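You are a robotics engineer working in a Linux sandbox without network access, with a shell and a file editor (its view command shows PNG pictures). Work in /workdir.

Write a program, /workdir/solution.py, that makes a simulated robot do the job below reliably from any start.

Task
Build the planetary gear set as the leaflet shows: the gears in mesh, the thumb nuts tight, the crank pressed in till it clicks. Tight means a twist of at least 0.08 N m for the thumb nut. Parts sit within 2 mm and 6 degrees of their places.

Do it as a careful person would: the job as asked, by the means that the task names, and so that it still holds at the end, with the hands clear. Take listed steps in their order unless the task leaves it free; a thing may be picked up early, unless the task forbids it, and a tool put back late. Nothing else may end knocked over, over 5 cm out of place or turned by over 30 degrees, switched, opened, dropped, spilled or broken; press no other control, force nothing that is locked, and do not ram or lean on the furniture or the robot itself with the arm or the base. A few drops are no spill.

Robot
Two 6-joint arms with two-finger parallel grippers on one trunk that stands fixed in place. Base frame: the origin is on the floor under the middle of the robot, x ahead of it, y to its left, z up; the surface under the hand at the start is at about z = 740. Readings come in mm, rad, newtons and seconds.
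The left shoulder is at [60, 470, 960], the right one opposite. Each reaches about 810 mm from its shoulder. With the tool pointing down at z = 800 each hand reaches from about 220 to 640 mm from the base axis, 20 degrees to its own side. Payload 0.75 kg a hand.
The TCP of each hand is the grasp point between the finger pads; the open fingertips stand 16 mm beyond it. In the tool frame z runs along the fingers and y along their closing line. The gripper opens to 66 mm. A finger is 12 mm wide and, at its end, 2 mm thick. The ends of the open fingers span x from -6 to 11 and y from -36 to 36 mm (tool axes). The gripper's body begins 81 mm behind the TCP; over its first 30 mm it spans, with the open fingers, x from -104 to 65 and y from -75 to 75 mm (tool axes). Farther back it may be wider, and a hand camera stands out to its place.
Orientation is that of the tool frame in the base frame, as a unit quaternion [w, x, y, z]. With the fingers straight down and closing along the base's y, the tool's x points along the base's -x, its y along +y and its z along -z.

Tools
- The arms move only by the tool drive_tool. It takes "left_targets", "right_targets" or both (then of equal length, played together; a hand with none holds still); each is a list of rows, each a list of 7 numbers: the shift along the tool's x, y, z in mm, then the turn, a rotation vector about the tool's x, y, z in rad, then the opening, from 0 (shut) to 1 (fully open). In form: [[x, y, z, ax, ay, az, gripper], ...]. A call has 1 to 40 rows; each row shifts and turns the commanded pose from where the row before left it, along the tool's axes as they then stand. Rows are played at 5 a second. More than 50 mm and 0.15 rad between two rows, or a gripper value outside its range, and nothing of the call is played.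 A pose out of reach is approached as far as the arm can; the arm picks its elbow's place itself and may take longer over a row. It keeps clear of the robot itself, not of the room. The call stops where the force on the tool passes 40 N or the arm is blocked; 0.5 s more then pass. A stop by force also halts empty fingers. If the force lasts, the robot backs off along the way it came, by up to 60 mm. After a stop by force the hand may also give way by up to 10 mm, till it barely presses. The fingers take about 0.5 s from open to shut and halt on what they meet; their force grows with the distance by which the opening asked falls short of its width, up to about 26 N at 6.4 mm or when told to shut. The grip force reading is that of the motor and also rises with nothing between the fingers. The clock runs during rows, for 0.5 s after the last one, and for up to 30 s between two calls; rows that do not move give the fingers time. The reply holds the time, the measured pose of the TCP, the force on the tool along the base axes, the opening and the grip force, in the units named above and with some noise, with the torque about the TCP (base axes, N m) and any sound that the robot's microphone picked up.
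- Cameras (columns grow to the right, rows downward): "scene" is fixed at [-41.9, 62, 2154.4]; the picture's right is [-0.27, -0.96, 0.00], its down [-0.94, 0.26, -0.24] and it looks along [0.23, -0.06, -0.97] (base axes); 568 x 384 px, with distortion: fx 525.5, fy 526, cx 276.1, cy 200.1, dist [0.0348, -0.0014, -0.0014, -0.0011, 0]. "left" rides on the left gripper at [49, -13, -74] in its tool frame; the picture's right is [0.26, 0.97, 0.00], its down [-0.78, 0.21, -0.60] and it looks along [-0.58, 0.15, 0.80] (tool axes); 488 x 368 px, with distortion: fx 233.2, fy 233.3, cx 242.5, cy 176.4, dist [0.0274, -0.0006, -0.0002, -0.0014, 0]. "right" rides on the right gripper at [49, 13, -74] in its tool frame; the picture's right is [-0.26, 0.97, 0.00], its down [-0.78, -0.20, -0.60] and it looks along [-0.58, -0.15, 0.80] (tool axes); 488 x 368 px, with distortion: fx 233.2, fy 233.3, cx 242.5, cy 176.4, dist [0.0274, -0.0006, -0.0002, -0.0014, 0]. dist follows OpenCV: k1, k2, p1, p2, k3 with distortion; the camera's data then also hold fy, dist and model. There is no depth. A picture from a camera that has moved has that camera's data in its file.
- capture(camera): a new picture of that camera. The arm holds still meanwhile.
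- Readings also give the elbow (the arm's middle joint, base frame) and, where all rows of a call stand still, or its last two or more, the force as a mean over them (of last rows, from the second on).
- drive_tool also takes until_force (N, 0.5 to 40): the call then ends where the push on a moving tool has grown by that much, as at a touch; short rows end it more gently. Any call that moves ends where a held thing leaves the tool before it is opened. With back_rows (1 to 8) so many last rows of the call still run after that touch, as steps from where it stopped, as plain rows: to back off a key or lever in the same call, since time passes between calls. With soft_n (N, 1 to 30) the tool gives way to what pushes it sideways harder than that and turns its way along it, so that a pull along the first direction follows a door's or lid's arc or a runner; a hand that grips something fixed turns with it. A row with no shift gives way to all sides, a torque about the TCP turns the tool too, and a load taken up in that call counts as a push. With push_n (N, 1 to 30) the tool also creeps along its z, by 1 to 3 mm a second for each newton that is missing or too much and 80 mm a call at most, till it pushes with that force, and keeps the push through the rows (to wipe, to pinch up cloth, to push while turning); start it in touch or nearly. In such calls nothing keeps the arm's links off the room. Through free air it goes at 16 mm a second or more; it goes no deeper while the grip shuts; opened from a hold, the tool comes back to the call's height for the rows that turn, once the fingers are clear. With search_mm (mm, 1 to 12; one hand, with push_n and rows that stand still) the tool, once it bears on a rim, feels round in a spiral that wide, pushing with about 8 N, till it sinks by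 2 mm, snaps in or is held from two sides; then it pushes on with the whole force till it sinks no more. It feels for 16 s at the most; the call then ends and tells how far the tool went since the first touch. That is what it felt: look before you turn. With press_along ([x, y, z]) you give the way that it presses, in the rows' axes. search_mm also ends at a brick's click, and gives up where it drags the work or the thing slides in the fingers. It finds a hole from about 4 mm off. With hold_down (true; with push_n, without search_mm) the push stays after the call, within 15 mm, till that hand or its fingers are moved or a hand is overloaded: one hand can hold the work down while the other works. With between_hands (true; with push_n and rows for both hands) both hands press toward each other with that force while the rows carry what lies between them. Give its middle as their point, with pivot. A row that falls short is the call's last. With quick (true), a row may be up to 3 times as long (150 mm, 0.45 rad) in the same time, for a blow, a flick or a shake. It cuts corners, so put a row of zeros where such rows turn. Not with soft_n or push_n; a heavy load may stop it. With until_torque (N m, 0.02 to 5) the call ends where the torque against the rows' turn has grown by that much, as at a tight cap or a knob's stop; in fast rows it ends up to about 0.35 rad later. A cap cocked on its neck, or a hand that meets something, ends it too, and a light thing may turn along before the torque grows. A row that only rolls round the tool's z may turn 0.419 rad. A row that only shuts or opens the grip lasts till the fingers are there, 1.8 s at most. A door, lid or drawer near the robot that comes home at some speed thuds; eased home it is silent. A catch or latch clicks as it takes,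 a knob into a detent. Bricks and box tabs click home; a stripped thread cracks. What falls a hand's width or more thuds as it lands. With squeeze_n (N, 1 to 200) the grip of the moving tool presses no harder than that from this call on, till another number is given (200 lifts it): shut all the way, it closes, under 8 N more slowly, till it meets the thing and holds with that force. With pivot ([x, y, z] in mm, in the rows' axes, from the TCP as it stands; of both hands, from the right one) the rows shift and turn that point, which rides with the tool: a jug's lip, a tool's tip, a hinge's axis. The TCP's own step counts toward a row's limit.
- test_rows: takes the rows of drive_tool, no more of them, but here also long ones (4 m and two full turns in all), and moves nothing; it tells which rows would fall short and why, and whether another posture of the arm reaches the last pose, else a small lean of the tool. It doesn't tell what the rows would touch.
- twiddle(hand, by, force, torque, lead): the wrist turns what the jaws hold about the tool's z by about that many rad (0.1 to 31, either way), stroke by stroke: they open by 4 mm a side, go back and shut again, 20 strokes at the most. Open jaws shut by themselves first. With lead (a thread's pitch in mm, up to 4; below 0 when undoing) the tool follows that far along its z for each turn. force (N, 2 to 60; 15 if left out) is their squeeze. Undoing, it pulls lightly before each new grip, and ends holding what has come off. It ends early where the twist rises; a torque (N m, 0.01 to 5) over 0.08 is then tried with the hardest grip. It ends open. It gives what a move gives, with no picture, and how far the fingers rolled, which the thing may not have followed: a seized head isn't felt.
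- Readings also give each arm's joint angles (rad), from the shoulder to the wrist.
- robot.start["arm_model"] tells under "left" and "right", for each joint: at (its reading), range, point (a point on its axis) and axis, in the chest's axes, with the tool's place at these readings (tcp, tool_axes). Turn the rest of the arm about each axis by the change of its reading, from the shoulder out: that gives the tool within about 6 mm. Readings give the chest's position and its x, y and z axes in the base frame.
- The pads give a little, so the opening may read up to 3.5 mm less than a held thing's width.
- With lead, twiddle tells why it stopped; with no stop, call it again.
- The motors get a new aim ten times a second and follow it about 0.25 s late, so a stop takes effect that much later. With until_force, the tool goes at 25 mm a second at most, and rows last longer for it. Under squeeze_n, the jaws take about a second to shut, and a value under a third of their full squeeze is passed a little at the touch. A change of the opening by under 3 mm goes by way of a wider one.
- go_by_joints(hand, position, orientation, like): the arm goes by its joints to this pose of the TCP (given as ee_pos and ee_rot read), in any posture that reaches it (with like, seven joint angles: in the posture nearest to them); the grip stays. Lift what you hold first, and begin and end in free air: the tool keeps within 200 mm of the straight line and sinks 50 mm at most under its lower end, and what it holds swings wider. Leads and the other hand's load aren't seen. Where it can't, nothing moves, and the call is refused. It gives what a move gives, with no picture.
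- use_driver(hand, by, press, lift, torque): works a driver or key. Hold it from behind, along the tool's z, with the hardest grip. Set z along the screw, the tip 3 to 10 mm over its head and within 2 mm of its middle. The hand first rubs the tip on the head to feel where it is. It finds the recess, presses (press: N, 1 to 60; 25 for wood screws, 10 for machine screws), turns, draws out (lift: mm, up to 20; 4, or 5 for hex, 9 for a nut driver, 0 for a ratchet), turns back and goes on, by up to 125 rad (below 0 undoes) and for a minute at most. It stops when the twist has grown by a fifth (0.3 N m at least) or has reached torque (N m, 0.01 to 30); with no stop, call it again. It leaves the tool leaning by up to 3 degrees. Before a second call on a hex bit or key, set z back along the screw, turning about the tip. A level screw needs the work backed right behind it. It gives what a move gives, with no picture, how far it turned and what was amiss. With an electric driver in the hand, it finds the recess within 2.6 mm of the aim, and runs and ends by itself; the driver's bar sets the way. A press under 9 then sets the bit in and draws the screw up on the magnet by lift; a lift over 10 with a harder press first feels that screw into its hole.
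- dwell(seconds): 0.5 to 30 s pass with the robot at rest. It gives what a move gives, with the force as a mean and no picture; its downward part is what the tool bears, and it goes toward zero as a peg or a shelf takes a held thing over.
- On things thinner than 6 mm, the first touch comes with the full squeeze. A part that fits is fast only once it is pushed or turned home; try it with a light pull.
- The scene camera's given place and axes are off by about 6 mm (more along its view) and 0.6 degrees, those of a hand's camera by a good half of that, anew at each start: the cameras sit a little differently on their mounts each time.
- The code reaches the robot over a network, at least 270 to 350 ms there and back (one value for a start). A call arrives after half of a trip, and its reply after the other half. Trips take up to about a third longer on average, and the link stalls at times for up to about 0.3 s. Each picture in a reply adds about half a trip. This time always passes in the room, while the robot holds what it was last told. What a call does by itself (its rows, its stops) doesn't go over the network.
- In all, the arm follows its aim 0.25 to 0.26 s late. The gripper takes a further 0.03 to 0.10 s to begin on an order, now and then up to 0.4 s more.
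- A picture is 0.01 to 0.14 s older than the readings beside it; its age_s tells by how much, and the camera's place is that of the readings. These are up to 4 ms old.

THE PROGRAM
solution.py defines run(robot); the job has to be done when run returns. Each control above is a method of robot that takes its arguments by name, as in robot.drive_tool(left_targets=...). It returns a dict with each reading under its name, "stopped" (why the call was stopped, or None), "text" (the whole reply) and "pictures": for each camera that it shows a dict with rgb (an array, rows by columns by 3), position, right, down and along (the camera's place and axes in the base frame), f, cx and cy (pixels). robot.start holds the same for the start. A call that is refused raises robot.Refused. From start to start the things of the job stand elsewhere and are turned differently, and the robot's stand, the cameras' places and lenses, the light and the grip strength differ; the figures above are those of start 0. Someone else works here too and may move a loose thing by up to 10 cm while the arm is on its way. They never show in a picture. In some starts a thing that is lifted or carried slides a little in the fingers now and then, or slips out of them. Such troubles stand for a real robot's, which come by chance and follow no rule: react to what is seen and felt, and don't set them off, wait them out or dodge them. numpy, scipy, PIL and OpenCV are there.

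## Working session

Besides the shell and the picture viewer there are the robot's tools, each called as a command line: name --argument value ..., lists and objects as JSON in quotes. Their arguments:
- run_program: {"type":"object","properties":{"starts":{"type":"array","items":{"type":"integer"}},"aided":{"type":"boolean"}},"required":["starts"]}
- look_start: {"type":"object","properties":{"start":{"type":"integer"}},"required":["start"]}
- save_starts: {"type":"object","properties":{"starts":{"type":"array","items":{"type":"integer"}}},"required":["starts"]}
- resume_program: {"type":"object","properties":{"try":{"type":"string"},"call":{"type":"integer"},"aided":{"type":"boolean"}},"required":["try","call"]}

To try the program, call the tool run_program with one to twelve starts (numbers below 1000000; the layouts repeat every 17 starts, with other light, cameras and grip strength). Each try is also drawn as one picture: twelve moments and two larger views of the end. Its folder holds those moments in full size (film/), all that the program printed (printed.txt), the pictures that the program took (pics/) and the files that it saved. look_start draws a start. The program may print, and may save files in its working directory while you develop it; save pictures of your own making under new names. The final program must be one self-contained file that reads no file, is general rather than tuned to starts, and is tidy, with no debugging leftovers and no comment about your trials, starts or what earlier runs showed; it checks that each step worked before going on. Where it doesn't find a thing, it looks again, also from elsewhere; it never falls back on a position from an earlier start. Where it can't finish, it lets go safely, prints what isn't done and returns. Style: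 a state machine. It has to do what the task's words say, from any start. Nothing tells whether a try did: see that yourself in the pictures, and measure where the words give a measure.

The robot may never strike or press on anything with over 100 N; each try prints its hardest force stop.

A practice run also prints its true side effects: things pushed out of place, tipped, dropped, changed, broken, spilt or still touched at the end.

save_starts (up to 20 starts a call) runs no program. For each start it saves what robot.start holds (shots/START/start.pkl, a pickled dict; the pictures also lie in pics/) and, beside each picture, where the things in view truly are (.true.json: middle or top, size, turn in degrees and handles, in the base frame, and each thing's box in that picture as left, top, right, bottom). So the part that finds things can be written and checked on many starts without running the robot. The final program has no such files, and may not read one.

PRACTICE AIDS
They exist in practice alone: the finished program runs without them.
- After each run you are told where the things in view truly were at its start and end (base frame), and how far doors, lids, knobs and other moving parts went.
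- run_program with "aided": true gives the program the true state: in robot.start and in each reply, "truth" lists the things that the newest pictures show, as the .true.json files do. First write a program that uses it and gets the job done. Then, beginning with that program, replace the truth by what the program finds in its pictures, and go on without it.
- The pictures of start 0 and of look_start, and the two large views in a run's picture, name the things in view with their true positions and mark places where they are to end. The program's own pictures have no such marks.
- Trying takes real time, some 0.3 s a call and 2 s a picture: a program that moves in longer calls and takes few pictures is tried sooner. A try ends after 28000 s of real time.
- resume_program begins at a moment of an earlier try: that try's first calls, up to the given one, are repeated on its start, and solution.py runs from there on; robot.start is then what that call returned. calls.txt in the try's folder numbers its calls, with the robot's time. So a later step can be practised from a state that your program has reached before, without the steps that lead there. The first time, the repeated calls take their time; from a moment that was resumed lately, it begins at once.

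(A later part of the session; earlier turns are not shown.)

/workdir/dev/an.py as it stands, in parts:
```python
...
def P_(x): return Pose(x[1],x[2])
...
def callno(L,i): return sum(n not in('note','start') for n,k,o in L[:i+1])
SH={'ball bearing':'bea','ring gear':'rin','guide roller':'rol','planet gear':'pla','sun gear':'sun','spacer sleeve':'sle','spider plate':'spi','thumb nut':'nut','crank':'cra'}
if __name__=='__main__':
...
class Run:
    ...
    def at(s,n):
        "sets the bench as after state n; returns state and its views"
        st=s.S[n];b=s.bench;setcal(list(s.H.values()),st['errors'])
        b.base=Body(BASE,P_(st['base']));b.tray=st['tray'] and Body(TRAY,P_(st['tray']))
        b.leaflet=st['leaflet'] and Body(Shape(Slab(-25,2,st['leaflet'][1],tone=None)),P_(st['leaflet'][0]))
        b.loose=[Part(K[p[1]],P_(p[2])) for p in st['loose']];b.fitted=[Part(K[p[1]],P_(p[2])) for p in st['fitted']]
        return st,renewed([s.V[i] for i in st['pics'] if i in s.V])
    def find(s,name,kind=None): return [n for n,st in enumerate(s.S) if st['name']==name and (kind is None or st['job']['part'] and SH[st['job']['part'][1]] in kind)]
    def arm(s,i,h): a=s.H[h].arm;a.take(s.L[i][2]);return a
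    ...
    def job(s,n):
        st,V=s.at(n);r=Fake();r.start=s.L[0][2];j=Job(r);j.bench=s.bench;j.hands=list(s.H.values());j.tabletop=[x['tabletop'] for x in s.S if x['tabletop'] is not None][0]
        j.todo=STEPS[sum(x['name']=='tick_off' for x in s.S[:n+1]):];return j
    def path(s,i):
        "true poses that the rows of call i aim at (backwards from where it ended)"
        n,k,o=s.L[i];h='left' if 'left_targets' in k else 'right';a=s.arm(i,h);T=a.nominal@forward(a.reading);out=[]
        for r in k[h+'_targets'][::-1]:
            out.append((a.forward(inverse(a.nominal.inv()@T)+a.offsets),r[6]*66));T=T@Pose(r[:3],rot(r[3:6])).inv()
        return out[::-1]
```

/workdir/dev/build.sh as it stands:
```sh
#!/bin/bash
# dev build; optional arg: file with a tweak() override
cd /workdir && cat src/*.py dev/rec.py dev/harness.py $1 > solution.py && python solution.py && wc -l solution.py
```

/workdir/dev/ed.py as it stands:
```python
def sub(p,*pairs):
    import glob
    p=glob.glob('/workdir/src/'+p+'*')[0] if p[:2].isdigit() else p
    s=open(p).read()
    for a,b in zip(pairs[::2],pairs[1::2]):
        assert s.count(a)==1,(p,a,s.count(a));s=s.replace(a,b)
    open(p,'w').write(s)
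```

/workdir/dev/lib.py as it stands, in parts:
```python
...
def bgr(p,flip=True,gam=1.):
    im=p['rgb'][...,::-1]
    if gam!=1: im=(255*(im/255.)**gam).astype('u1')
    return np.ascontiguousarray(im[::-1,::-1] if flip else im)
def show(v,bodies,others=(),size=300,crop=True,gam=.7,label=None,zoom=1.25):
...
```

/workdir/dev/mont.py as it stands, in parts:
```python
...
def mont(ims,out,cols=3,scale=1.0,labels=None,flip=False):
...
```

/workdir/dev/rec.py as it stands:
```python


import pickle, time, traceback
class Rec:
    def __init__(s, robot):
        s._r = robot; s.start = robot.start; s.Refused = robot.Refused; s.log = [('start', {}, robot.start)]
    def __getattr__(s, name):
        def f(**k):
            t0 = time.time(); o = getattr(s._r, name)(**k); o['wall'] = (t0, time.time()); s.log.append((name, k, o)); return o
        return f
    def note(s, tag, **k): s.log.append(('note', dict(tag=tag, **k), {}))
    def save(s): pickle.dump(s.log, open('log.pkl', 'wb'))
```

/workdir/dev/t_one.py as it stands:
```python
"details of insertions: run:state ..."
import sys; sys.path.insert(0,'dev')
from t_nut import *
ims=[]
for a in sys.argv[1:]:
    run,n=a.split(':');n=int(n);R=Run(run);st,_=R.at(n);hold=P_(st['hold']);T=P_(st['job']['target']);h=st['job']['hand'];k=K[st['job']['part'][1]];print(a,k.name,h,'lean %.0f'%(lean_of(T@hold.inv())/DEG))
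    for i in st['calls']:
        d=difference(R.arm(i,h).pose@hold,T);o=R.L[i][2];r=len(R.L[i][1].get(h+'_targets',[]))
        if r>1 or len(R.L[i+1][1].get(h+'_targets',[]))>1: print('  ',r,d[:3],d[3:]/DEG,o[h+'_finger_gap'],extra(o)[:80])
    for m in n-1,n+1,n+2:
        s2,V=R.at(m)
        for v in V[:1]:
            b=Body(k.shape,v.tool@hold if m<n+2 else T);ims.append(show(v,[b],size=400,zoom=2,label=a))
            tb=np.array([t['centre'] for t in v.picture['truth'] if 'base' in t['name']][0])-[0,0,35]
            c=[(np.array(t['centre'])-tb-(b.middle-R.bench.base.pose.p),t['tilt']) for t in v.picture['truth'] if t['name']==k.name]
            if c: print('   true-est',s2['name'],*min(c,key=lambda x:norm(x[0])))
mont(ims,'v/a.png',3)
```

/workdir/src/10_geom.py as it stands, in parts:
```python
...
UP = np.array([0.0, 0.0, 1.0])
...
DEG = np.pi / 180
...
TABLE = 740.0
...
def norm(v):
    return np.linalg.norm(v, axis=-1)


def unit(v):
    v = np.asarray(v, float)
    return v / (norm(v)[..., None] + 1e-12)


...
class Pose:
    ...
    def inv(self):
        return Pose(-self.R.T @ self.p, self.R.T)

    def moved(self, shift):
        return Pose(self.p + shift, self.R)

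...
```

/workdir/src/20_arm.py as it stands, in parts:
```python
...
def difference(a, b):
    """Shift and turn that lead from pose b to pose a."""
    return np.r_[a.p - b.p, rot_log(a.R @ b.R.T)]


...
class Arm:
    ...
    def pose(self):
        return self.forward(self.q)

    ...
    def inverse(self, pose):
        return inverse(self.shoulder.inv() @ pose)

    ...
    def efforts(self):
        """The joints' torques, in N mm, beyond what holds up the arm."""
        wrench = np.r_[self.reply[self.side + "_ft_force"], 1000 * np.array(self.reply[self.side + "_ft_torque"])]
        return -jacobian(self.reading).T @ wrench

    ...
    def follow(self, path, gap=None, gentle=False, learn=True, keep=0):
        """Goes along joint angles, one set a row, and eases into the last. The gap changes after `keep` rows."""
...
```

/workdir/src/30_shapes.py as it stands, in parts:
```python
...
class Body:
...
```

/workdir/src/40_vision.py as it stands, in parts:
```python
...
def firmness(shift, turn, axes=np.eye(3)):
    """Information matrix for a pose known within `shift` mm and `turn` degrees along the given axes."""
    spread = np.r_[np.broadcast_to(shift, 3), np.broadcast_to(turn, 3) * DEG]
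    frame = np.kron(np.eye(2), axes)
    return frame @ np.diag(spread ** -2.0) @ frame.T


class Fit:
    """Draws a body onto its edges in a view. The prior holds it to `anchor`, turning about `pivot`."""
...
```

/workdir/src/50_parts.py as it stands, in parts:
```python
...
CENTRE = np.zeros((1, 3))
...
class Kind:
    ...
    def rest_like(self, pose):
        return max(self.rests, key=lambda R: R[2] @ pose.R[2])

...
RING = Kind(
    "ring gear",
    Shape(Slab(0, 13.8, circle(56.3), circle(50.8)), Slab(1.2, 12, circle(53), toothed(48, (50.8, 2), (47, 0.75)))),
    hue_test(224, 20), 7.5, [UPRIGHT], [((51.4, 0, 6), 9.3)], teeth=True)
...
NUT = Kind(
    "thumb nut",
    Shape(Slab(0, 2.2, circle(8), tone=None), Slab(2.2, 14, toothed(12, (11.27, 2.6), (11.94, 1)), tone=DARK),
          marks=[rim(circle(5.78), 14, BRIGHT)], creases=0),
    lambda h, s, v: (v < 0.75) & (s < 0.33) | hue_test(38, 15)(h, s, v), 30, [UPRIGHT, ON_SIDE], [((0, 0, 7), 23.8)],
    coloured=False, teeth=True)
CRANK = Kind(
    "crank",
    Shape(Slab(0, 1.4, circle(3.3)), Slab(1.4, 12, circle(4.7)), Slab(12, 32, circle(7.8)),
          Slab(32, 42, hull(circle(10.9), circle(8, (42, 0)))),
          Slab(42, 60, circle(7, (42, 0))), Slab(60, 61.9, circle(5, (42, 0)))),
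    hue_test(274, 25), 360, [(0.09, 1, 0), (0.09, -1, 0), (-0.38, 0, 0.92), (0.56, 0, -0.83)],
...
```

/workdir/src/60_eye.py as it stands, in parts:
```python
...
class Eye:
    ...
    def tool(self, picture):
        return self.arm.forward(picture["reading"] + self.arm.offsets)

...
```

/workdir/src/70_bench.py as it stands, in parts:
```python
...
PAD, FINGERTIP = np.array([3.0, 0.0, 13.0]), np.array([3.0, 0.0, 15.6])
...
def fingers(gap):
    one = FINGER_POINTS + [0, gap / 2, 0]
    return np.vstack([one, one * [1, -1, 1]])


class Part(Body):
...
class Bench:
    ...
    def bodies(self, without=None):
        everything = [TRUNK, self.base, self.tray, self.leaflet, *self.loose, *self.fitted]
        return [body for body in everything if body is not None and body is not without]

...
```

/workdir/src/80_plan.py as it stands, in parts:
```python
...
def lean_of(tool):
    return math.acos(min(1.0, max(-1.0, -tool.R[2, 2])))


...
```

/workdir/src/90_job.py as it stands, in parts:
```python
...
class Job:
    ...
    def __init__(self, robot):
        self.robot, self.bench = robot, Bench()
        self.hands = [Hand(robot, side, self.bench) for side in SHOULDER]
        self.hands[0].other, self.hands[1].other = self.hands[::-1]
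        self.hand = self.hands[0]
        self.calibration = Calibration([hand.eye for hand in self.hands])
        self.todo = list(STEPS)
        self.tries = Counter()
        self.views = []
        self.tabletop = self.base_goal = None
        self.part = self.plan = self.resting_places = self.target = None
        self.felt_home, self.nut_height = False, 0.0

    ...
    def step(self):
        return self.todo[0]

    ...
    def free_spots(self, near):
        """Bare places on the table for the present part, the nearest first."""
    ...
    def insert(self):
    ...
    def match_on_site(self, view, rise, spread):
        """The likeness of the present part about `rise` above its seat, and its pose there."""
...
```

View /workdir/v/a.png

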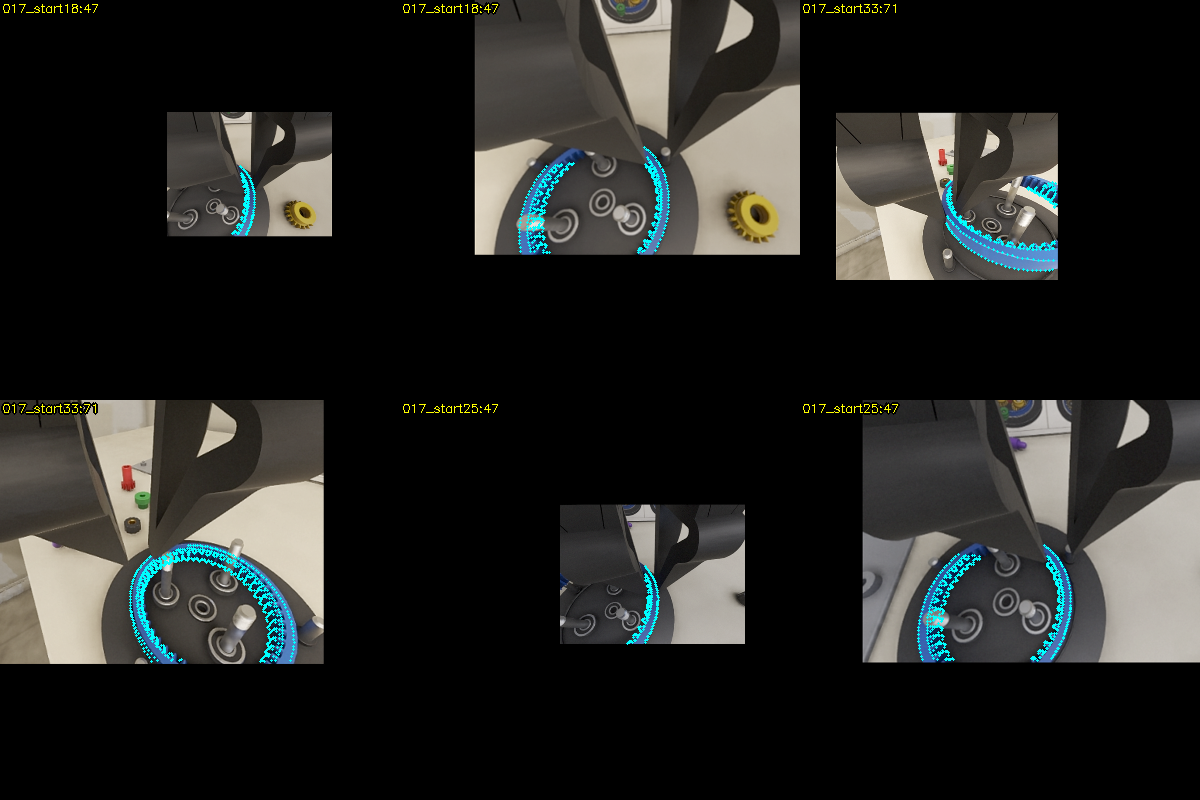

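```bash
cd /workdir && export OMP_NUM_THREADS=1; cat > /tmp/c.py <<'E'
import sys; sys.path.insert(0,'dev')
from an import *
ims=[]
for s in (18,25,28,29,32,33,34,37):
    R=Run('017_start%d'%s);o=[];last=None
    for n,st in enumerate(R.S):
        if st['name'] in('inspect','sight') and n>R.find('insert','rin')[0]:
            T=R.V[st['pics'][0]].picture['truth'];b=[t for t in T if 'base' in t['name']];r=[t for t in T if t['name']=='ring gear']
            if b and r:
                d=tuple((np.array(r[0]['centre'])-b[0]['centre']+[0,0,12]).astype(int).tolist())+(r[0]['tilt'],)
                if d!=last and len(o)<5: o.append('%s%s:%s'%(SH[st['job']['part'][1]][:2],st['name'][0],''.join(str(d).split())))
                last=d
    n=R.find('inspect','rin')[0];st,V=R.at(n);ring=R.bench.fitted[-1];f=Fit(V[0],Body(RING.guide,ring.pose),firmness((2,2,2),(2,2,3)),R.bench.bodies(ring),(4,3,2,1.5));d=difference(f.pose,R.bench.base.pose)
    print(s,*o,'est',d[:3].round(1),(f.pose.R[:2,2]/DEG).round(1))
    if s in (33,29):
        st,V=R.at(R.find('sight','bea')[3]);v=V[0];ims.append(cv2.resize(bgr(v.picture,gam=.5)[120:,60:420],None,fx=1.7,fy=1.7,interpolation=cv2.INTER_CUBIC))
        st,V=R.at(R.find('sight','rol')[0]);v=V[0];ims.append(cv2.resize(bgr(v.picture,gam=.5)[120:,60:420],None,fx=1.7,fy=1.7,interpolation=cv2.INTER_CUBIC))
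mont(ims,'v/a.png',2)
E
python /tmp/c.py
```

```text
18 rii:(-1,0,0,0) roi:(-1,1,0,0) pli:(-1,0,0,0) pli:(0,0,0,0) pli:(-1,0,0,0) est [-0.5  0.5 15.1] [0.1 0.2]
25 rii:(0,2,2,2) roi:(-1,1,2,2) pli:(0,1,0,0) pli:(-1,-1,0,0) pli:(-1,0,0,0) est [-0.1  2.5 17. ] [ 0.4 -1.7]
28 rii:(0,0,0,0) roi:(0,-1,0,0) pli:(0,0,0,0) pli:(1,0,0,0) sui:(0,0,0,0) est [ 0.4 -0.2 15. ] [0.1 0.3]
29 rii:(-1,-1,0,0) pli:(0,0,0,0) est [ 0.4 -0.2 15.1] [ 0.  -0.2]
32 rii:(1,0,0,0) roi:(0,0,0,0) sui:(1,0,0,0) nui:(0,0,0,0) est [ 0.5 -0.1 15.1] [-0.2  0.3]
33 rii:(2,1,2,2) roi:(2,0,2,2) roi:(1,0,2,2) pli:(0,0,0,0) pli:(0,-1,0,0) est [ 2.   1.9 17. ] [-1.4 -0.6]
34 rii:(1,1,0,0) roi:(0,1,0,0) roi:(1,0,0,0) pli:(1,1,0,0) pli:(-1,0,0,0) est [ 1.   1.1 15.4] [0.1 0.3]
37 rii:(-1,1,2,2) roi:(0,0,0,0) roi:(-1,0,0,0) pli:(0,0,0,0) pli:(-1,1,0,0) est [-0.3  0.8 16.6] [ 1.2 -0.7]
```

View /workdir/v/a.png

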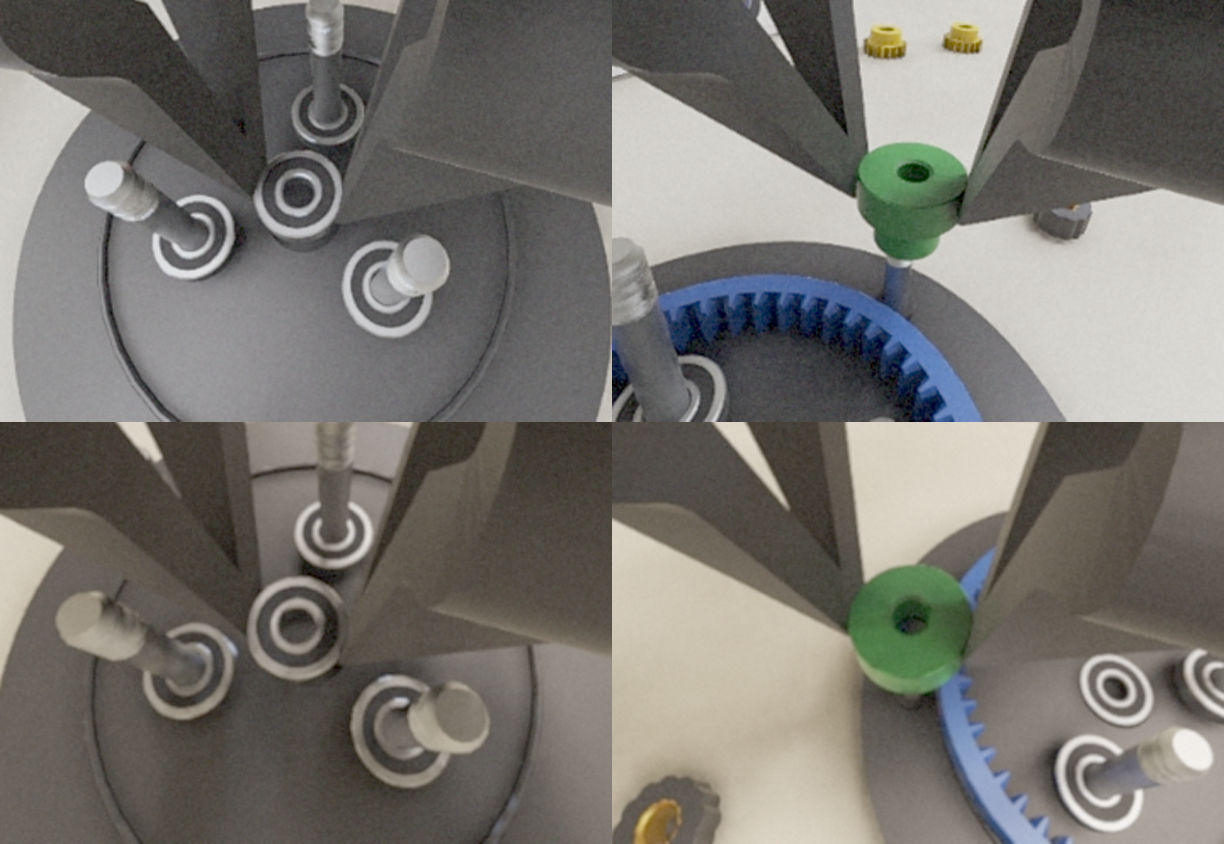

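```bash
cd /workdir && export OMP_NUM_THREADS=1; cat > dev/t_end.py <<'E'
"nut twists and crank clicks per run"
import sys; sys.path.insert(0,'dev')
from an import *
for run in sys.argv[1:]:
    R=Run(run);o=[]
    for n in R.find('screw'):
        st,_=R.at(n);h=st['job']['hand'];E=[]
        for i in st['calls']:
            rows=R.L[i][1].get(h+'_targets')
            if rows and rows[-1][6]==0 and rows[-1][:5]==[0]*5 and rows[-1][5]>0: E.append(R.arm(i,h).efforts[5])
        o.append('nut%s@%.1f'%(''.join(str(np.round(E[-3:]).astype(int).tolist()).split()),st['job']['nut_height']))
    for n,st in enumerate(R.S):
        for i in st['calls']:
            t=R.L[i][2]['text']
            if 'heard' in t: o.append('%s#%d:%s'%(st['name'],n,t[t.find('heard')+6:].split('\n')[0][:30]))
    print(run,*o)
E
python dev/t_end.py 017_start{18,25,28,29,32,33,37}; cat > /tmp/c.py <<'E'
import sys; sys.path.insert(0,'dev')
from an import *
R=Run('017_start29');ims=[]
for n in 200,202:
    st,V=R.at(n-1);c=[p for p in R.bench.loose if p.kind is CRANK][0];tool=c.pose@P_(st['job']['plan'][3]);h=st['job']['hand'];ims.append(show(V[0],[c],size=400,zoom=1.6))
    print(c.middle,tool(PAD),lean_of(tool)/DEG,tool(fingers(26))[:,2].min(),R.H[h].arm.inverse(tool))
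    for i in R.S[n]['calls'][::3]: a=R.arm(i,h);print('  ',a.pose(PAD)-tool(PAD),(a.inverse(tool)-a.q)*1000,R.L[i][2][h+'_ft_force'])
mont(ims,'v/a.png',2)
E
python /tmp/c.py
```

```text
017_start18 nut[232,243,427]@59.4 nut[255,221,431]@59.5 nut[69,491,520]@59.1 press#205: snap
017_start25 nut[311,231,390]@59.4 nut[169,464,411]@59.5 nut[239,312,508]@59.5 press#199: snap
017_start28 nut[247,271,462]@59.5 nut[264,284,443]@59.5 nut[256,287,477]@59.5 press#202: snap
017_start29 nut[259,261,451]@59.5 nut[245,278,512]@59.4 nut[306,235,509]@59.5 press#207: snap
017_start32 nut[279,315,501]@59.4 nut[245,299,552]@59.5 nut[300,328,519]@59.5 press#203: snap
017_start33 nut[263,300,449]@59.5 nut[310,328,407]@59.2 nut[217,240,350]@59.5
017_start37 nut[237,307,434]@59.4 nut[274,211,341]@59.5 nut[288,249,369]@59.5 press#205: snap
[259.74 320.82 748.8 ] [256.99 352.07 746.44] 35.868534502463966 740.0411595392695 [-0.04  0.44  2.41 -0.78  0.81 -0.18]
   [3.96 0.26 0.76] [-0.2   1.3  10.82 -7.08 -3.93  0.51] [-6.6, 0.7, 7.5]
   [4.07 0.35 0.57] [-3.83  0.47  8.33  0.42 -2.32  0.66] [4.0, 3.0, 9.1]
   [3.97 0.44 0.57] [-4.1   0.53  8.07  0.22 -2.29  0.6 ] [3.2, 3.7, 8.6]
   [4.1  0.38 0.52] [-4.05  0.8   7.5   1.78 -1.06 -0.49] [4.7, 3.9, 9.7]
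   [4.   0.46 0.59] [-4.66  1.56  6.27  2.93 -0.31 -0.46] [5.1, 3.6, 8.9]
   [4.03 0.46 0.59] [-4.84  1.69  5.96  3.59  0.05  0.05] [4.8, 3.2, 9.0]
[259.77 320.67 749.02] [257.01 351.92 746.72] 35.812023990855366 740.3450150503228 [-0.04  0.44  2.41 -0.78  0.81 -0.18]
   [ 3.31 -0.68  0.29] [ 2.13  1.56  5.73  2.98  2.16 -5.33] [-5.0, 1.1, 7.9]
   [ 2.98 -0.1   0.52] [-2.4   2.41  2.79  6.28  1.99 -7.25] [-0.7, 0.1, -1.8]
   [2.59 0.11 0.19] [-2.49  1.04  2.95  4.59  1.91 -7.47] [-0.2, 0.3, 7.6]
   [2.38 0.25 0.25] [-2.92  0.81  3.2   3.06  0.7  -4.35] [0.2, 1.1, 7.8]
   [2.45 0.25 0.25] [-2.77  0.66  3.69  2.44  0.37 -4.84] [0.9, 1.7, 8.8]
   [2.44 0.17 0.25] [-2.49  0.62  3.76  2.61  0.32 -4.8 ] [0.4, 2.3, 8.7]
```

```bash
cd /workdir && export OMP_NUM_THREADS=1; cat > /tmp/e.py <<'E'
import sys,re; sys.path.insert(0,'dev')
from ed import sub
sub('50','(RING, CENTRE, 19, 16.2, 16.2)','(RING, CENTRE, 20, 17.7, 16.2)')
sub('90','''        tool = part.pose @ self.plan.grasp
        arm.follow(''','''        tool = part.pose @ self.plan.grasp
        tool = tool.moved(max(0, TABLE + 1.3 - tool(fingers(arm.gap))[:, 2].min()) * UP)
        arm.follow(''',
'''            spots, own = list(self.free_spots(np.array([320, 90 * hand.sign, 0]))), kind.rest_like(self.part.pose)''',
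'''            spots = list(self.free_spots(np.array([320, 90 * hand.sign, 0])))[:None if limit == np.inf else 24]
            own = kind.rest_like(self.part.pose)''',
'''        felt_right = self.felt_home and (self.step.kind is not NUT or self.nut_height < self.step.seat + 1)
        return self.tick_off if felt_right and self.match_on_site(view, 0, 0.7)[0] > 0.55 else self.examine
''','''        score, pose = self.match_on_site(view, 0, 0.7)
        if score < 0.55 or not self.felt_home or self.step.kind is NUT and self.nut_height > self.step.seat + 1:
            return self.examine
        rides_on_rail = self.step.kind is RING and norm(pose.R[:2, 2]) > 0.8 * DEG
        return self.start_over(pose) if rides_on_rail and self.tries[self.inspect] < 3 else self.tick_off
''',
'''        bench.fitted.remove(part)
        bench.loose.append(Part(part.kind, pose))
        return self.choose
''','''        return self.start_over(pose)

    def start_over(self, pose):
        """Counts the present part as loose again, where it is seen."""
        self.bench.fitted.remove(self.part)
        self.bench.loose.append(Part(self.part.kind, pose))
        return self.choose
''')
E
python /tmp/e.py; cat > /tmp/c.py <<'E'
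import sys; sys.path.insert(0,'dev')
from an import *
for s in (18,25,28,29,32,33,34,37):
    R=Run('017_start%d'%s);n=R.find('inspect','rin')[0];j=R.job(n);st,V=R.at(n);j.part=R.bench.fitted[-1];sc,p=j.match_on_site(V[0],0,.7)
    m=R.find('insert','rin')[0];st=R.S[m];hold=P_(st['hold']);T=P_(st['job']['target']);h=st['job']['hand']
    ds=[difference(R.arm(i,h).pose@hold,T)[:3] for i in st['calls']]
    print(s,round(sc,2),(p.R[:2,2]/DEG).round(1),'first contact',[d for d in ds if d[2]<2.5][0],'end',ds[-1],'grip side',unit((T@hold.inv())(PAD)-T.p)[:2])
E
python /tmp/c.py;  python dev/t_one.py 017_start37:90 017_start33:107 017_start37:155 2>&1 | cut -c1-110
```

```text
18 0.94 [0.1 0.3] first contact [-0.24 -0.26  1.85] end [-0.18  0.2   1.47] grip side [ 0.16 -0.98]
25 0.88 [ 0.4 -1.6] first contact [0.23 0.2  2.07] end [-0.92  1.14  1.37] grip side [ 0.07 -1.  ]
28 0.93 [0.1 0.3] first contact [ 0.1  -0.66  0.42] end [ 0.1  -0.66  0.42] grip side [-0.89  0.44]
29 0.93 [ 0.  -0.2] first contact [0.35 1.3  1.8 ] end [ 0.58 -0.02  0.25] grip side [-0.99  0.07]
32 0.96 [-0.   0.4] first contact [ 0.02 -0.35  0.78] end [ 0.02 -0.35  0.78] grip side [ 0.75 -0.65]
33 0.83 [-1.4 -1.1] first contact [ 0.61 -0.68  1.97] end [1.92 0.94 0.64] grip side [-0.94  0.34]
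34 0.85 [0.1 0.3] first contact [ 0.13 -1.14  1.06] end [0.64 0.58 1.06] grip side [-0.91  0.4 ]
37 0.87 [ 1.2 -0.7] first contact [ 0.01 -0.32  1.1 ] end [ 0.24 -0.05  1.1 ] grip side [ 0.06 -0.99]
017_start37:90 planet gear right lean 15
   10 [-0.5 -0.1 14.1] [-0.   0.2  0.1] 26.4 
   1 [-0.5  0.2 14.3] [ 0.1  0.2  0.1] 26.4 
   3 [-1.5  0.2 11.3] [ 0.1  0.3  0.1] 26.4 
   3 [  1.    2.6  11.2] [ 0.5  0.1  0. ] 26.4 
   14 [  0.9   1.9  10.4] [ 0.4 -0.1 -0.2] 26.4 
   5 [  0.8   1.5  10.4] [ 0.4 -0.2 -0.1] 26.4 
   14 [ 1.6  1.4  9.8] [ 0.5  0.  -0.2] 26.4 
   7 [ 1.2 -1.  11.3] [-0.4  0.1  0.3] 26.4 
   1 [ 1.1 -0.7 14.9] [-0.1 -0.1  0.1] 26.4 
   3 [ 0.9 -2.1  9.8] [-0.5  0.   0.2] 26.4 
   5 [ 1.3 -0.4  6.8] [-0.5 -0.2  0.1] 26.4 
   3 [ 1.5 -0.1  5.9] [-0.4 -0.3  0.1] 26.4 
   14 [-1.  -0.4  1.1] [-0.4  0.2  0.2] 26.4 
   3 [-0.1 -0.3 -0.8] [-0.4  0.2  0.4] 26.4 
   true-est sight [ 0.1  0.3  0.4] 0
   true-est inspect [-0.   0.3 -0.5] 0
017_start33:107 guide roller left lean 15
   7 [-1.5  2.3 19.9] [ 0.6  0.2 -0.2] 25.2 
   1 [  0.3   0.6  22.2] [-0.2  0.2 -0. ] 25.2 
   3 [  1.1   0.1  18.9] [-0.3 -0.  -0.1] 25.2 
   5 [ 1.8 -0.8 19. ] [-0.5 -0.2 -0.1] 25.2 
   14 [  1.1   0.8  18.9] [ 0.2  0.  -0.1] 25.2 
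   3 [ 2.3 -0.7 19. ] [-0.1 -0.4 -0.1] 25.2 
   14 [  2.5   0.8  18.9] [ 0.1 -0.1 -0.1] 25.2 
   5 [  1.1   0.2  22.1] [-0.1  0.1 -0.1] 25.2 
   3 [ 1.7 -0.2 18.7] [-0.2 -0.1 -0.2] 25.2 
   3 [ 2.3 -0.9 18.7] [-0.3 -0.3 -0.2] 25.2 
   14 [ 2.3 -1.1 18.7] [-0.3 -0.  -0.2] 25.2 
   5 [ 2.9 -1.7 18.9] [-0.7 -0.   0.1] 25.2 
   14 [ 2.4 -1.2 19. ] [-0.2 -0.1 -0.2] 25.2 
   7 [-0.7  1.  19. ] [ 0.2 -0.1 -0.2] 25.2 
   1 [-0.9 -0.2 23.2] [-0.   0.1 -0.2] 25.2 
   3 [-1.5 -0.1 18.9] [-0.   0.1 -0.2] 25.2 
   3 [-2.1 -1.5 17. ] [-0.3  0.1 -0.2] 25.2 
   14 [-4.  -1.4 12.9] [ 0.1  0.3 -0.3] 25.2 
   3 [-3.5 -1.9  9.5] [-0.1  0.5 -0.4] 25.2 
   3 [-3.4 -1.7  5.3] [-0.2  0.5 -0.6] 25.2 
   3 [-3.7 -1.3  0.4] [-0.1  0.6 -0.6] 25.2 
   true-est sight [ 0.3  0.4  0.3] 1
   true-est inspect [-4.4 -2.   0.2] 3
017_start37:155 thumb nut left lean 1
   28 [-0.4  0.2  4. ] [-0.   0.2 -0.1] 22.3 
   1 [ 0.6 -0.1  6.8] [-0.2  0.1 -0. ] 22.3 
   3 [ 0.6 -0.1  3.7] [-0.4 -0.1 -0. ] 22.3 
   3 [ 0.4  0.   2. ] [-0.4 -0.1 -0. ] 22.3 
   14 [ 0.4 -0.   1.9] [ 0.1  0.  -0.2] 22.3 
   3 [ 0.4 -0.   1.9] [ 0.1  0.  -0.2] 22.3 
   14 [ 0.4  0.   1.8] [ 0.1  0.  -0.1] 22.3 
   3 [ 0.5 -0.1  1.8] [ 0.1  0.  -0.1] 22.3 
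   14 [ 0.5 -0.1  1.8] [ 0.1  0.  -0.1] 22.3 
```

```bash
cd /workdir && export OMP_NUM_THREADS=1; sed -i 's/^RESUMED=.*/RESUMED=(12,13,14,15,16)/' dev/sim.py; python dev/sim.py 009_start4 009_start10 | cut -c1-330; dev/build.sh
```

```text
009_start4  finish 20 t 966 cpu 26 [('choose', 10), ('carry', 7)] ro:r0> sl:l5> slide[-78. -43.] be:l15 be:l5 be:l15 be:l20(5) ri:r10 ro:l10 ro:r0 ro:r50(5) pl:r0 pl:r0 pl:l40(4) su:l35 sl:l20 sl:l5 sl:l20 sp:r0 nu:r0 nu:r0 nu:r0 cr:l20> cr:l35(5)
009_start10  finish 20 t 1016 cpu 24 [('carry', 8), ('choose', 7)] sl:l0> slide[-94.  22.] be:l0 be:l0 be:l5 be:l10 ri:r10 ro:l0 ro:l5 ro:l10 pl:l15 pl:r10 pl:r20 su:l5 sl:l0 sl:l10 sl:l10 sp:r15 nu:l5> nu:l0 nu:r15> nu:l0 nu:r15> nu:l0 cr:l23(6)> cr:l40(5)
2079 solution.py
```

run_program --starts '[38,47,48,57,50,41,43,44]' --aided true

```text
start 38: the program ran to its end; ended at 1514 s after 829 calls; force stops 0; side effects: none; picture: runs/018_start38/film.png
truly, at the start (base frame, mm): gear set base middle [471.0, -11.0, 775.0], turned -89.0 degrees; ball bearing middle [454.0, 302.0, 756.0], turned -90.0 degrees; ball bearing middle [454.0, 257.0, 756.0], turned -90.0 degrees; ball bearing middle [454.0, 212.0, 756.0], turned -90.0 degrees; ball bearing middle [454.0, 167.0, 756.0], turned -90.0 degrees; ring gear middle [465.0, -222.0, 747.0], turned 136.0 degrees; planet gear middle [611.0, 10.0, 751.0], turned 135.0 degrees; spacer sleeve middle [609.0, 235.0, 753.0], turned -36.0 degrees; planet gear middle [432.0, -364.0, 751.0], turned 7.0 degrees; spacer sleeve middle [376.0, 344.0, 753.0], turned 165.0 degrees; planet gear middle [454.0, -440.0, 751.0], turned 124.0 degrees; spacer sleeve middle [349.0, -31.0, 753.0], turned 58.0 degrees; guide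 roller middle [314.0, 105.0, 750.0], turned -65.0 degrees; guide roller middle [340.0, -101.0, 750.0], turned 67.0 degrees; guide roller middle [286.0, 219.0, 750.0], turned -15.0 degrees; sun gear middle [681.0, 139.0, 763.0], turned 107.0 degrees
truly, at the end (base frame, mm): gear set base middle [391.0, -43.0, 775.0], turned -77.0 degrees; ring gear middle [391.0, -42.0, 763.0], turned 134.0 degrees; planet gear middle [370.0, -20.0, 769.0], turned -176.0 degrees; guide roller middle [435.0, -91.0, 770.0], turned -117.0 degrees; guide roller middle [327.0, -57.0, 770.0], turned 69.0 degrees; guide roller middle [410.0, 20.0, 770.0], turned -6.0 degrees; thumb nut middle [382.0, -72.0, 807.0], turned -17.0 degrees; thumb nut middle [370.0, -21.0, 807.0], turned 76.0 degrees; crank middle [376.0, -27.0, 818.0], turned 133.0 degrees; peg board middle [503.0, 234.0, 764.0], turned -90.0 degrees

start 47: the program ran to its end; ended at 1491 s after 777 calls; force stops 0; side effects: none; picture: runs/018_start47/film.png
truly, at the start (base frame, mm): gear set base middle [519.0, -22.0, 775.0], turned 95.0 degrees; ball bearing middle [428.0, 328.0, 756.0], turned -80.0 degrees; ball bearing middle [435.0, 284.0, 756.0], turned -80.0 degrees; ball bearing middle [443.0, 240.0, 756.0], turned -80.0 degrees; ball bearing middle [452.0, 195.0, 756.0], turned -79.0 degrees; ring gear middle [341.0, -212.0, 747.0], turned 153.0 degrees; planet gear middle [505.0, -278.0, 751.0], turned 89.0 degrees; spacer sleeve middle [326.0, -13.0, 753.0], turned -4.0 degrees; planet gear middle [581.0, -399.0, 751.0], turned 19.0 degrees; spacer sleeve middle [552.0, 97.0, 753.0], turned -49.0 degrees; planet gear middle [331.0, -350.0, 751.0], turned -142.0 degrees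; spacer sleeve middle [608.0, 91.0, 753.0], turned -14.0 degrees; guide roller middle [704.0, 276.0, 750.0], turned 64.0 degrees; guide roller middle [613.0, 150.0, 750.0], turned 148.0 degrees; guide roller middle [280.0, 301.0, 750.0], turned 53.0 degrees; sun gear middle [322.0, 53.0, 763.0], turned -26.0 degrees
truly, at the end (base frame, mm): gear set base middle [395.0, -41.0, 775.0], turned 97.0 degrees; ring gear middle [396.0, -41.0, 763.0], turned 163.0 degrees; planet gear middle [366.0, -44.0, 769.0], turned 133.0 degrees; planet gear middle [413.0, -65.0, 769.0], turned 54.0 degrees; planet gear middle [407.0, -13.0, 769.0], turned -6.0 degrees; guide roller middle [356.0, 11.0, 770.0], turned 91.0 degrees; guide roller middle [370.0, -101.0, 770.0], turned 122.0 degrees; guide roller middle [460.0, -33.0, 770.0], turned 133.0 degrees; sun gear middle [395.0, -41.0, 776.0], turned -49.0 degrees; spider plate middle [388.0, -42.0, 795.0], turned 97.0 degrees; thumb nut middle [366.0, -45.0, 807.0], turned -55.0 degrees; thumb nut middle [413.0, -65.0, 807.0], turned -80.0 degrees; thumb nut middle [407.0, -14.0, 807.0], turned 105.0 degrees; crank middle [387.0, -22.0, 818.0], turned 112.0 degrees; peg board middle [489.0, 270.0, 764.0], turned -80.0 degrees

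start 48: the program ran to its end; ended at 1432 s after 762 calls; force stops 0; side effects: none; picture: runs/018_start48/film.png
truly, at the start (base frame, mm): gear set base middle [395.0, -52.0, 775.0], turned -89.0 degrees; ball bearing middle [393.0, 258.0, 756.0], turned -93.0 degrees; ball bearing middle [391.0, 213.0, 756.0], turned -93.0 degrees; ball bearing middle [389.0, 169.0, 756.0], turned -93.0 degrees; ball bearing middle [387.0, 124.0, 756.0], turned -93.0 degrees; ring gear middle [467.0, -248.0, 747.0], turned -78.0 degrees; planet gear middle [215.0, -294.0, 751.0], turned -174.0 degrees; spacer sleeve middle [584.0, 229.0, 753.0], turned -64.0 degrees; planet gear middle [578.0, -219.0, 751.0], turned -15.0 degrees; spacer sleeve middle [496.0, 115.0, 759.0], turned -36.0 degrees; planet gear middle [320.0, -306.0, 751.0], turned -169.0 degrees; spacer sleeve middle [606.0, 55.0, 753.0], turned 6.0 degrees; guide roller middle [537.0, -6.0, 750.0], turned 73.0 degrees; guide roller middle [404.0, 64.0, 750.0], turned -107.0 degrees; guide roller middle [285.0, 161.0, 750.0], turned 11.0 degrees; sun gear middle [285.0, 94.0, 763.0], turned 114.0 degrees
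truly, at the end (base frame, mm): gear set base middle [396.0, -50.0, 775.0], turned -89.0 degrees; ring gear middle [396.0, -50.0, 763.0], turned -87.0 degrees; planet gear middle [382.0, -76.0, 769.0], turned -122.0 degrees; planet gear middle [426.0, -49.0, 769.0], turned 17.0 degrees; planet gear middle [381.0, -24.0, 769.0], turned -84.0 degrees; guide roller middle [430.0, -105.0, 770.0], turned 119.0 degrees; guide roller middle [427.0, 8.0, 770.0], turned -123.0 degrees; guide roller middle [331.0, -51.0, 770.0], turned 7.0 degrees; sun gear middle [395.0, -50.0, 776.0], turned 112.0 degrees; spider plate middle [403.0, -50.0, 795.0], turned -89.0 degrees; thumb nut middle [381.0, -76.0, 807.0], turned -95.0 degrees; thumb nut middle [426.0, -49.0, 807.0], turned -20.0 degrees; thumb nut middle [380.0, -24.0, 807.0], turned 15.0 degrees; crank middle [381.0, -65.0, 818.0], turned -134.0 degrees; peg board middle [439.0, 188.0, 764.0], turned -93.0 degrees

start 57: the program ran to its end; ended at 1404 s after 774 calls; force stops 0; side effects: none; picture: runs/018_start57/film.png
truly, at the start (base frame, mm): gear set base middle [414.0, 2.0, 775.0], turned -87.0 degrees; ball bearing middle [461.0, 281.0, 756.0], turned -76.0 degrees; ball bearing middle [472.0, 238.0, 756.0], turned -76.0 degrees; ball bearing middle [484.0, 194.0, 756.0], turned -76.0 degrees; ball bearing middle [495.0, 151.0, 756.0], turned -76.0 degrees; ring gear middle [483.0, -186.0, 747.0], turned 144.0 degrees; planet gear middle [283.0, -168.0, 751.0], turned -144.0 degrees; spacer sleeve middle [348.0, 376.0, 753.0], turned 40.0 degrees; planet gear middle [250.0, -72.0, 751.0], turned 151.0 degrees; spacer sleeve middle [296.0, 58.0, 753.0], turned -154.0 degrees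; planet gear middle [337.0, -278.0, 751.0], turned 16.0 degrees; spacer sleeve middle [392.0, 357.0, 753.0], turned -54.0 degrees; guide roller middle [298.0, 330.0, 750.0], turned 148.0 degrees; guide roller middle [585.0, -2.0, 750.0], turned -152.0 degrees; guide roller middle [243.0, 57.0, 750.0], turned 108.0 degrees; sun gear middle [238.0, 169.0, 763.0], turned -45.0 degrees
truly, at the end (base frame, mm): gear set base middle [395.0, -42.0, 775.0], turned -87.0 degrees; ring gear middle [395.0, -43.0, 763.0], turned 125.0 degrees; planet gear middle [425.0, -41.0, 769.0], turned -143.0 degrees; planet gear middle [381.0, -69.0, 769.0], turned 139.0 degrees; planet gear middle [378.0, -17.0, 769.0], turned -1.0 degrees; guide roller middle [425.0, 16.0, 770.0], turned -123.0 degrees; guide roller middle [431.0, -97.0, 770.0], turned -81.0 degrees; guide roller middle [330.0, -46.0, 770.0], turned 79.0 degrees; sun gear middle [394.0, -42.0, 776.0], turned 25.0 degrees; spider plate middle [402.0, -42.0, 795.0], turned -87.0 degrees; thumb nut middle [381.0, -69.0, 807.0], turned 163.0 degrees; thumb nut middle [379.0, -17.0, 807.0], turned -133.0 degrees; thumb nut middle [425.0, -41.0, 807.0], turned -107.0 degrees; crank middle [388.0, -23.0, 818.0], turned 108.0 degrees; peg board middle [526.0, 228.0, 764.0], turned -76.0 degrees

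start 50: the program ran to its end; ended at 1605 s after 821 calls; force stops 0; side effects: none; picture: runs/018_start50/film.png
truly, at the start (base frame, mm): gear set base middle [603.0, 52.0, 775.0], turned -78.0 degrees; ball bearing middle [568.0, 355.0, 756.0], turned -83.0 degrees; ball bearing middle [573.0, 310.0, 756.0], turned -83.0 degrees; ball bearing middle [579.0, 265.0, 756.0], turned -83.0 degrees; ball bearing middle [584.0, 221.0, 756.0], turned -83.0 degrees; ring gear middle [611.0, -150.0, 747.0], turned -149.0 degrees; planet gear middle [359.0, 50.0, 751.0], turned -162.0 degrees; spacer sleeve middle [670.0, 231.0, 759.0], turned -6.0 degrees; planet gear middle [498.0, -371.0, 751.0], turned -124.0 degrees; spacer sleeve middle [371.0, 272.0, 753.0], turned 55.0 degrees; planet gear middle [318.0, -217.0, 751.0], turned 9.0 degrees; spacer sleeve middle [399.0, 238.0, 753.0], turned 24.0 degrees; guide roller middle [412.0, -8.0, 750.0], turned -108.0 degrees; guide roller middle [462.0, 213.0, 750.0], turned -135.0 degrees; guide roller middle [446.0, 436.0, 750.0], turned -116.0 degrees; sun gear middle [476.0, 279.0, 763.0], turned -47.0 degrees
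truly, at the end (base frame, mm): gear set base middle [393.0, 42.0, 775.0], turned -81.0 degrees; ring gear middle [394.0, 42.0, 763.0], turned -135.0 degrees; planet gear middle [374.0, 66.0, 769.0], turned -166.0 degrees; planet gear middle [383.0, 14.0, 769.0], turned -66.0 degrees; planet gear middle [423.0, 47.0, 769.0], turned 114.0 degrees; guide roller middle [329.0, 32.0, 770.0], turned -106.0 degrees; guide roller middle [435.0, -8.0, 770.0], turned 162.0 degrees; guide roller middle [416.0, 103.0, 770.0], turned -152.0 degrees; sun gear middle [394.0, 42.0, 776.0], turned -73.0 degrees; spider plate middle [389.0, 48.0, 795.0], turned 40.0 degrees; thumb nut middle [374.0, 65.0, 807.0], turned 60.0 degrees; thumb nut middle [423.0, 47.0, 807.0], turned 34.0 degrees; thumb nut middle [383.0, 14.0, 807.0], turned -2.0 degrees; crank middle [410.0, 30.0, 818.0], turned -37.0 degrees

start 41: the program ran to its end; ended at 1393 s after 777 calls; force stops 0; side effects: none; picture: runs/018_start41/film.png
truly, at the start (base frame, mm): gear set base middle [424.0, 100.0, 775.0], turned -90.0 degrees; ball bearing middle [377.0, 399.0, 756.0], turned -90.0 degrees; ball bearing middle [376.0, 354.0, 756.0], turned -90.0 degrees; ball bearing middle [376.0, 309.0, 756.0], turned -90.0 degrees; ball bearing middle [376.0, 264.0, 756.0], turned -90.0 degrees; ring gear middle [552.0, -96.0, 747.0], turned 4.0 degrees; planet gear middle [350.0, -71.0, 751.0], turned -171.0 degrees; spacer sleeve middle [577.0, 225.0, 753.0], turned 78.0 degrees; planet gear middle [398.0, -170.0, 751.0], turned 70.0 degrees; spacer sleeve middle [550.0, 310.0, 753.0], turned 49.0 degrees; planet gear middle [334.0, -208.0, 751.0], turned 90.0 degrees; spacer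 sleeve middle [421.0, 345.0, 759.0], turned 134.0 degrees; guide roller middle [538.0, 159.0, 750.0], turned 73.0 degrees; guide roller middle [478.0, 462.0, 750.0], turned -152.0 degrees; guide roller middle [225.0, 408.0, 750.0], turned 89.0 degrees; sun gear middle [549.0, 358.0, 763.0], turned 124.0 degrees
truly, at the end (base frame, mm): gear set base middle [378.0, 53.0, 775.0], turned -95.0 degrees; ring gear middle [379.0, 53.0, 763.0], turned 20.0 degrees; planet gear middle [365.0, 81.0, 769.0], turned -130.0 degrees; planet gear middle [362.0, 29.0, 769.0], turned 91.0 degrees; planet gear middle [408.0, 51.0, 769.0], turned -170.0 degrees; guide roller middle [407.0, -6.0, 770.0], turned 56.0 degrees; guide roller middle [313.0, 58.0, 770.0], turned 168.0 degrees; guide roller middle [415.0, 107.0, 770.0], turned 30.0 degrees; spider plate middle [385.0, 53.0, 795.0], turned -95.0 degrees; thumb nut middle [361.0, 29.0, 807.0], turned -109.0 degrees; thumb nut middle [365.0, 80.0, 807.0], turned 15.0 degrees; thumb nut middle [408.0, 51.0, 807.0], turned 64.0 degrees; crank middle [360.0, 65.0, 818.0], turned 147.0 degrees; peg board middle [425.0, 332.0, 764.0], turned -91.0 degrees

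start 43: the program ran to its end; ended at 1071 s after 542 calls; force stops 0; side effects: none; picture: runs/018_start43/film.png
truly, at the start (base frame, mm): gear set base middle [421.0, -80.0, 775.0], turned -92.0 degrees; ball bearing middle [405.0, 252.0, 756.0], turned -91.0 degrees; ball bearing middle [404.0, 207.0, 756.0], turned -90.0 degrees; ball bearing middle [404.0, 162.0, 756.0], turned -90.0 degrees; ball bearing middle [404.0, 117.0, 756.0], turned -90.0 degrees; ring gear middle [484.0, -293.0, 747.0], turned -132.0 degrees; planet gear middle [334.0, -209.0, 751.0], turned -80.0 degrees; spacer sleeve middle [599.0, 12.0, 753.0], turned -22.0 degrees; planet gear middle [567.0, -474.0, 751.0], turned -102.0 degrees; spacer sleeve middle [347.0, 42.0, 753.0], turned -9.0 degrees; planet gear middle [322.0, -332.0, 751.0], turned -60.0 degrees; spacer sleeve middle [263.0, 162.0, 753.0], turned -154.0 degrees; guide roller middle [257.0, -92.0, 750.0], turned -52.0 degrees; guide roller middle [520.0, 308.0, 750.0], turned 126.0 degrees; guide roller middle [278.0, 53.0, 750.0], turned 143.0 degrees; sun gear middle [594.0, 228.0, 763.0], turned 5.0 degrees
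truly, at the end (base frame, mm): gear set base middle [385.0, -44.0, 775.0], turned -87.0 degrees; ring gear middle [385.0, -44.0, 763.0], turned -130.0 degrees; planet gear middle [369.0, -18.0, 769.0], turned -62.0 degrees; spacer sleeve middle [372.0, -70.0, 778.0], turned -4.0 degrees; planet gear middle [416.0, -43.0, 769.0], turned -42.0 degrees; spacer sleeve middle [415.0, -43.0, 778.0], turned -54.0 degrees; planet gear middle [372.0, -70.0, 769.0], turned -41.0 degrees; spacer sleeve middle [370.0, -19.0, 778.0], turned -170.0 degrees; guide roller middle [320.0, -47.0, 770.0], turned -44.0 degrees; guide roller middle [416.0, 14.0, 770.0], turned 76.0 degrees; guide roller middle [421.0, -99.0, 770.0], turned 122.0 degrees; sun gear middle [386.0, -44.0, 775.0], turned -37.0 degrees; spider plate middle [393.0, -43.0, 795.0], turned -87.0 degrees; thumb nut middle [300.0, 240.0, 747.0], turned -80.0 degrees; thumb nut middle [415.0, -43.0, 807.0], turned -47.0 degrees; thumb nut middle [310.0, 74.0, 747.0], turned -165.0 degrees
Not fitted: 2 x thumb nut
Not fitted: 1 x crank

start 44: the program ran to its end; ended at 1399 s after 730 calls; force stops 0; side effects: none; picture: runs/018_start44/film.png
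truly, at the start (base frame, mm): gear set base middle [488.0, 24.0, 775.0], turned 97.0 degrees; ball bearing middle [383.0, 301.0, 756.0], turned -89.0 degrees; ball bearing middle [383.0, 256.0, 756.0], turned -89.0 degrees; ball bearing middle [384.0, 211.0, 756.0], turned -89.0 degrees; ball bearing middle [384.0, 166.0, 756.0], turned -89.0 degrees; ring gear middle [512.0, -157.0, 747.0], turned 114.0 degrees; planet gear middle [273.0, -358.0, 751.0], turned -134.0 degrees; spacer sleeve middle [327.0, 85.0, 753.0], turned 139.0 degrees; planet gear middle [260.0, -99.0, 751.0], turned 4.0 degrees; spacer sleeve middle [561.0, 151.0, 753.0], turned -106.0 degrees; planet gear middle [423.0, -354.0, 751.0], turned 107.0 degrees; spacer sleeve middle [334.0, -57.0, 753.0], turned 167.0 degrees; guide roller middle [285.0, 320.0, 750.0], turned -159.0 degrees; guide roller middle [404.0, 363.0, 750.0], turned 34.0 degrees; guide roller middle [482.0, 398.0, 750.0], turned 172.0 degrees; sun gear middle [265.0, 202.0, 763.0], turned 169.0 degrees
truly, at the end (base frame, mm): gear set base middle [390.0, 44.0, 775.0], turned 92.0 degrees; ring gear middle [390.0, 43.0, 763.0], turned 65.0 degrees; planet gear middle [406.0, 18.0, 769.0], turned 139.0 degrees; planet gear middle [404.0, 70.0, 769.0], turned 58.0 degrees; planet gear middle [360.0, 42.0, 769.0], turned 60.0 degrees; guide roller middle [455.0, 46.0, 770.0], turned 76.0 degrees; guide roller middle [359.0, -14.0, 770.0], turned -12.0 degrees; guide roller middle [355.0, 100.0, 770.0], turned 135.0 degrees; spider plate middle [393.0, 38.0, 795.0], turned -148.0 degrees; thumb nut middle [360.0, 43.0, 807.0], turned -18.0 degrees; thumb nut middle [406.0, 19.0, 807.0], turned -150.0 degrees; thumb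 nut middle [404.0, 71.0, 807.0], turned -58.0 degrees; crank middle [374.0, 58.0, 818.0], turned 139.0 degrees; peg board middle [432.0, 234.0, 764.0], turned -89.0 degrees
```

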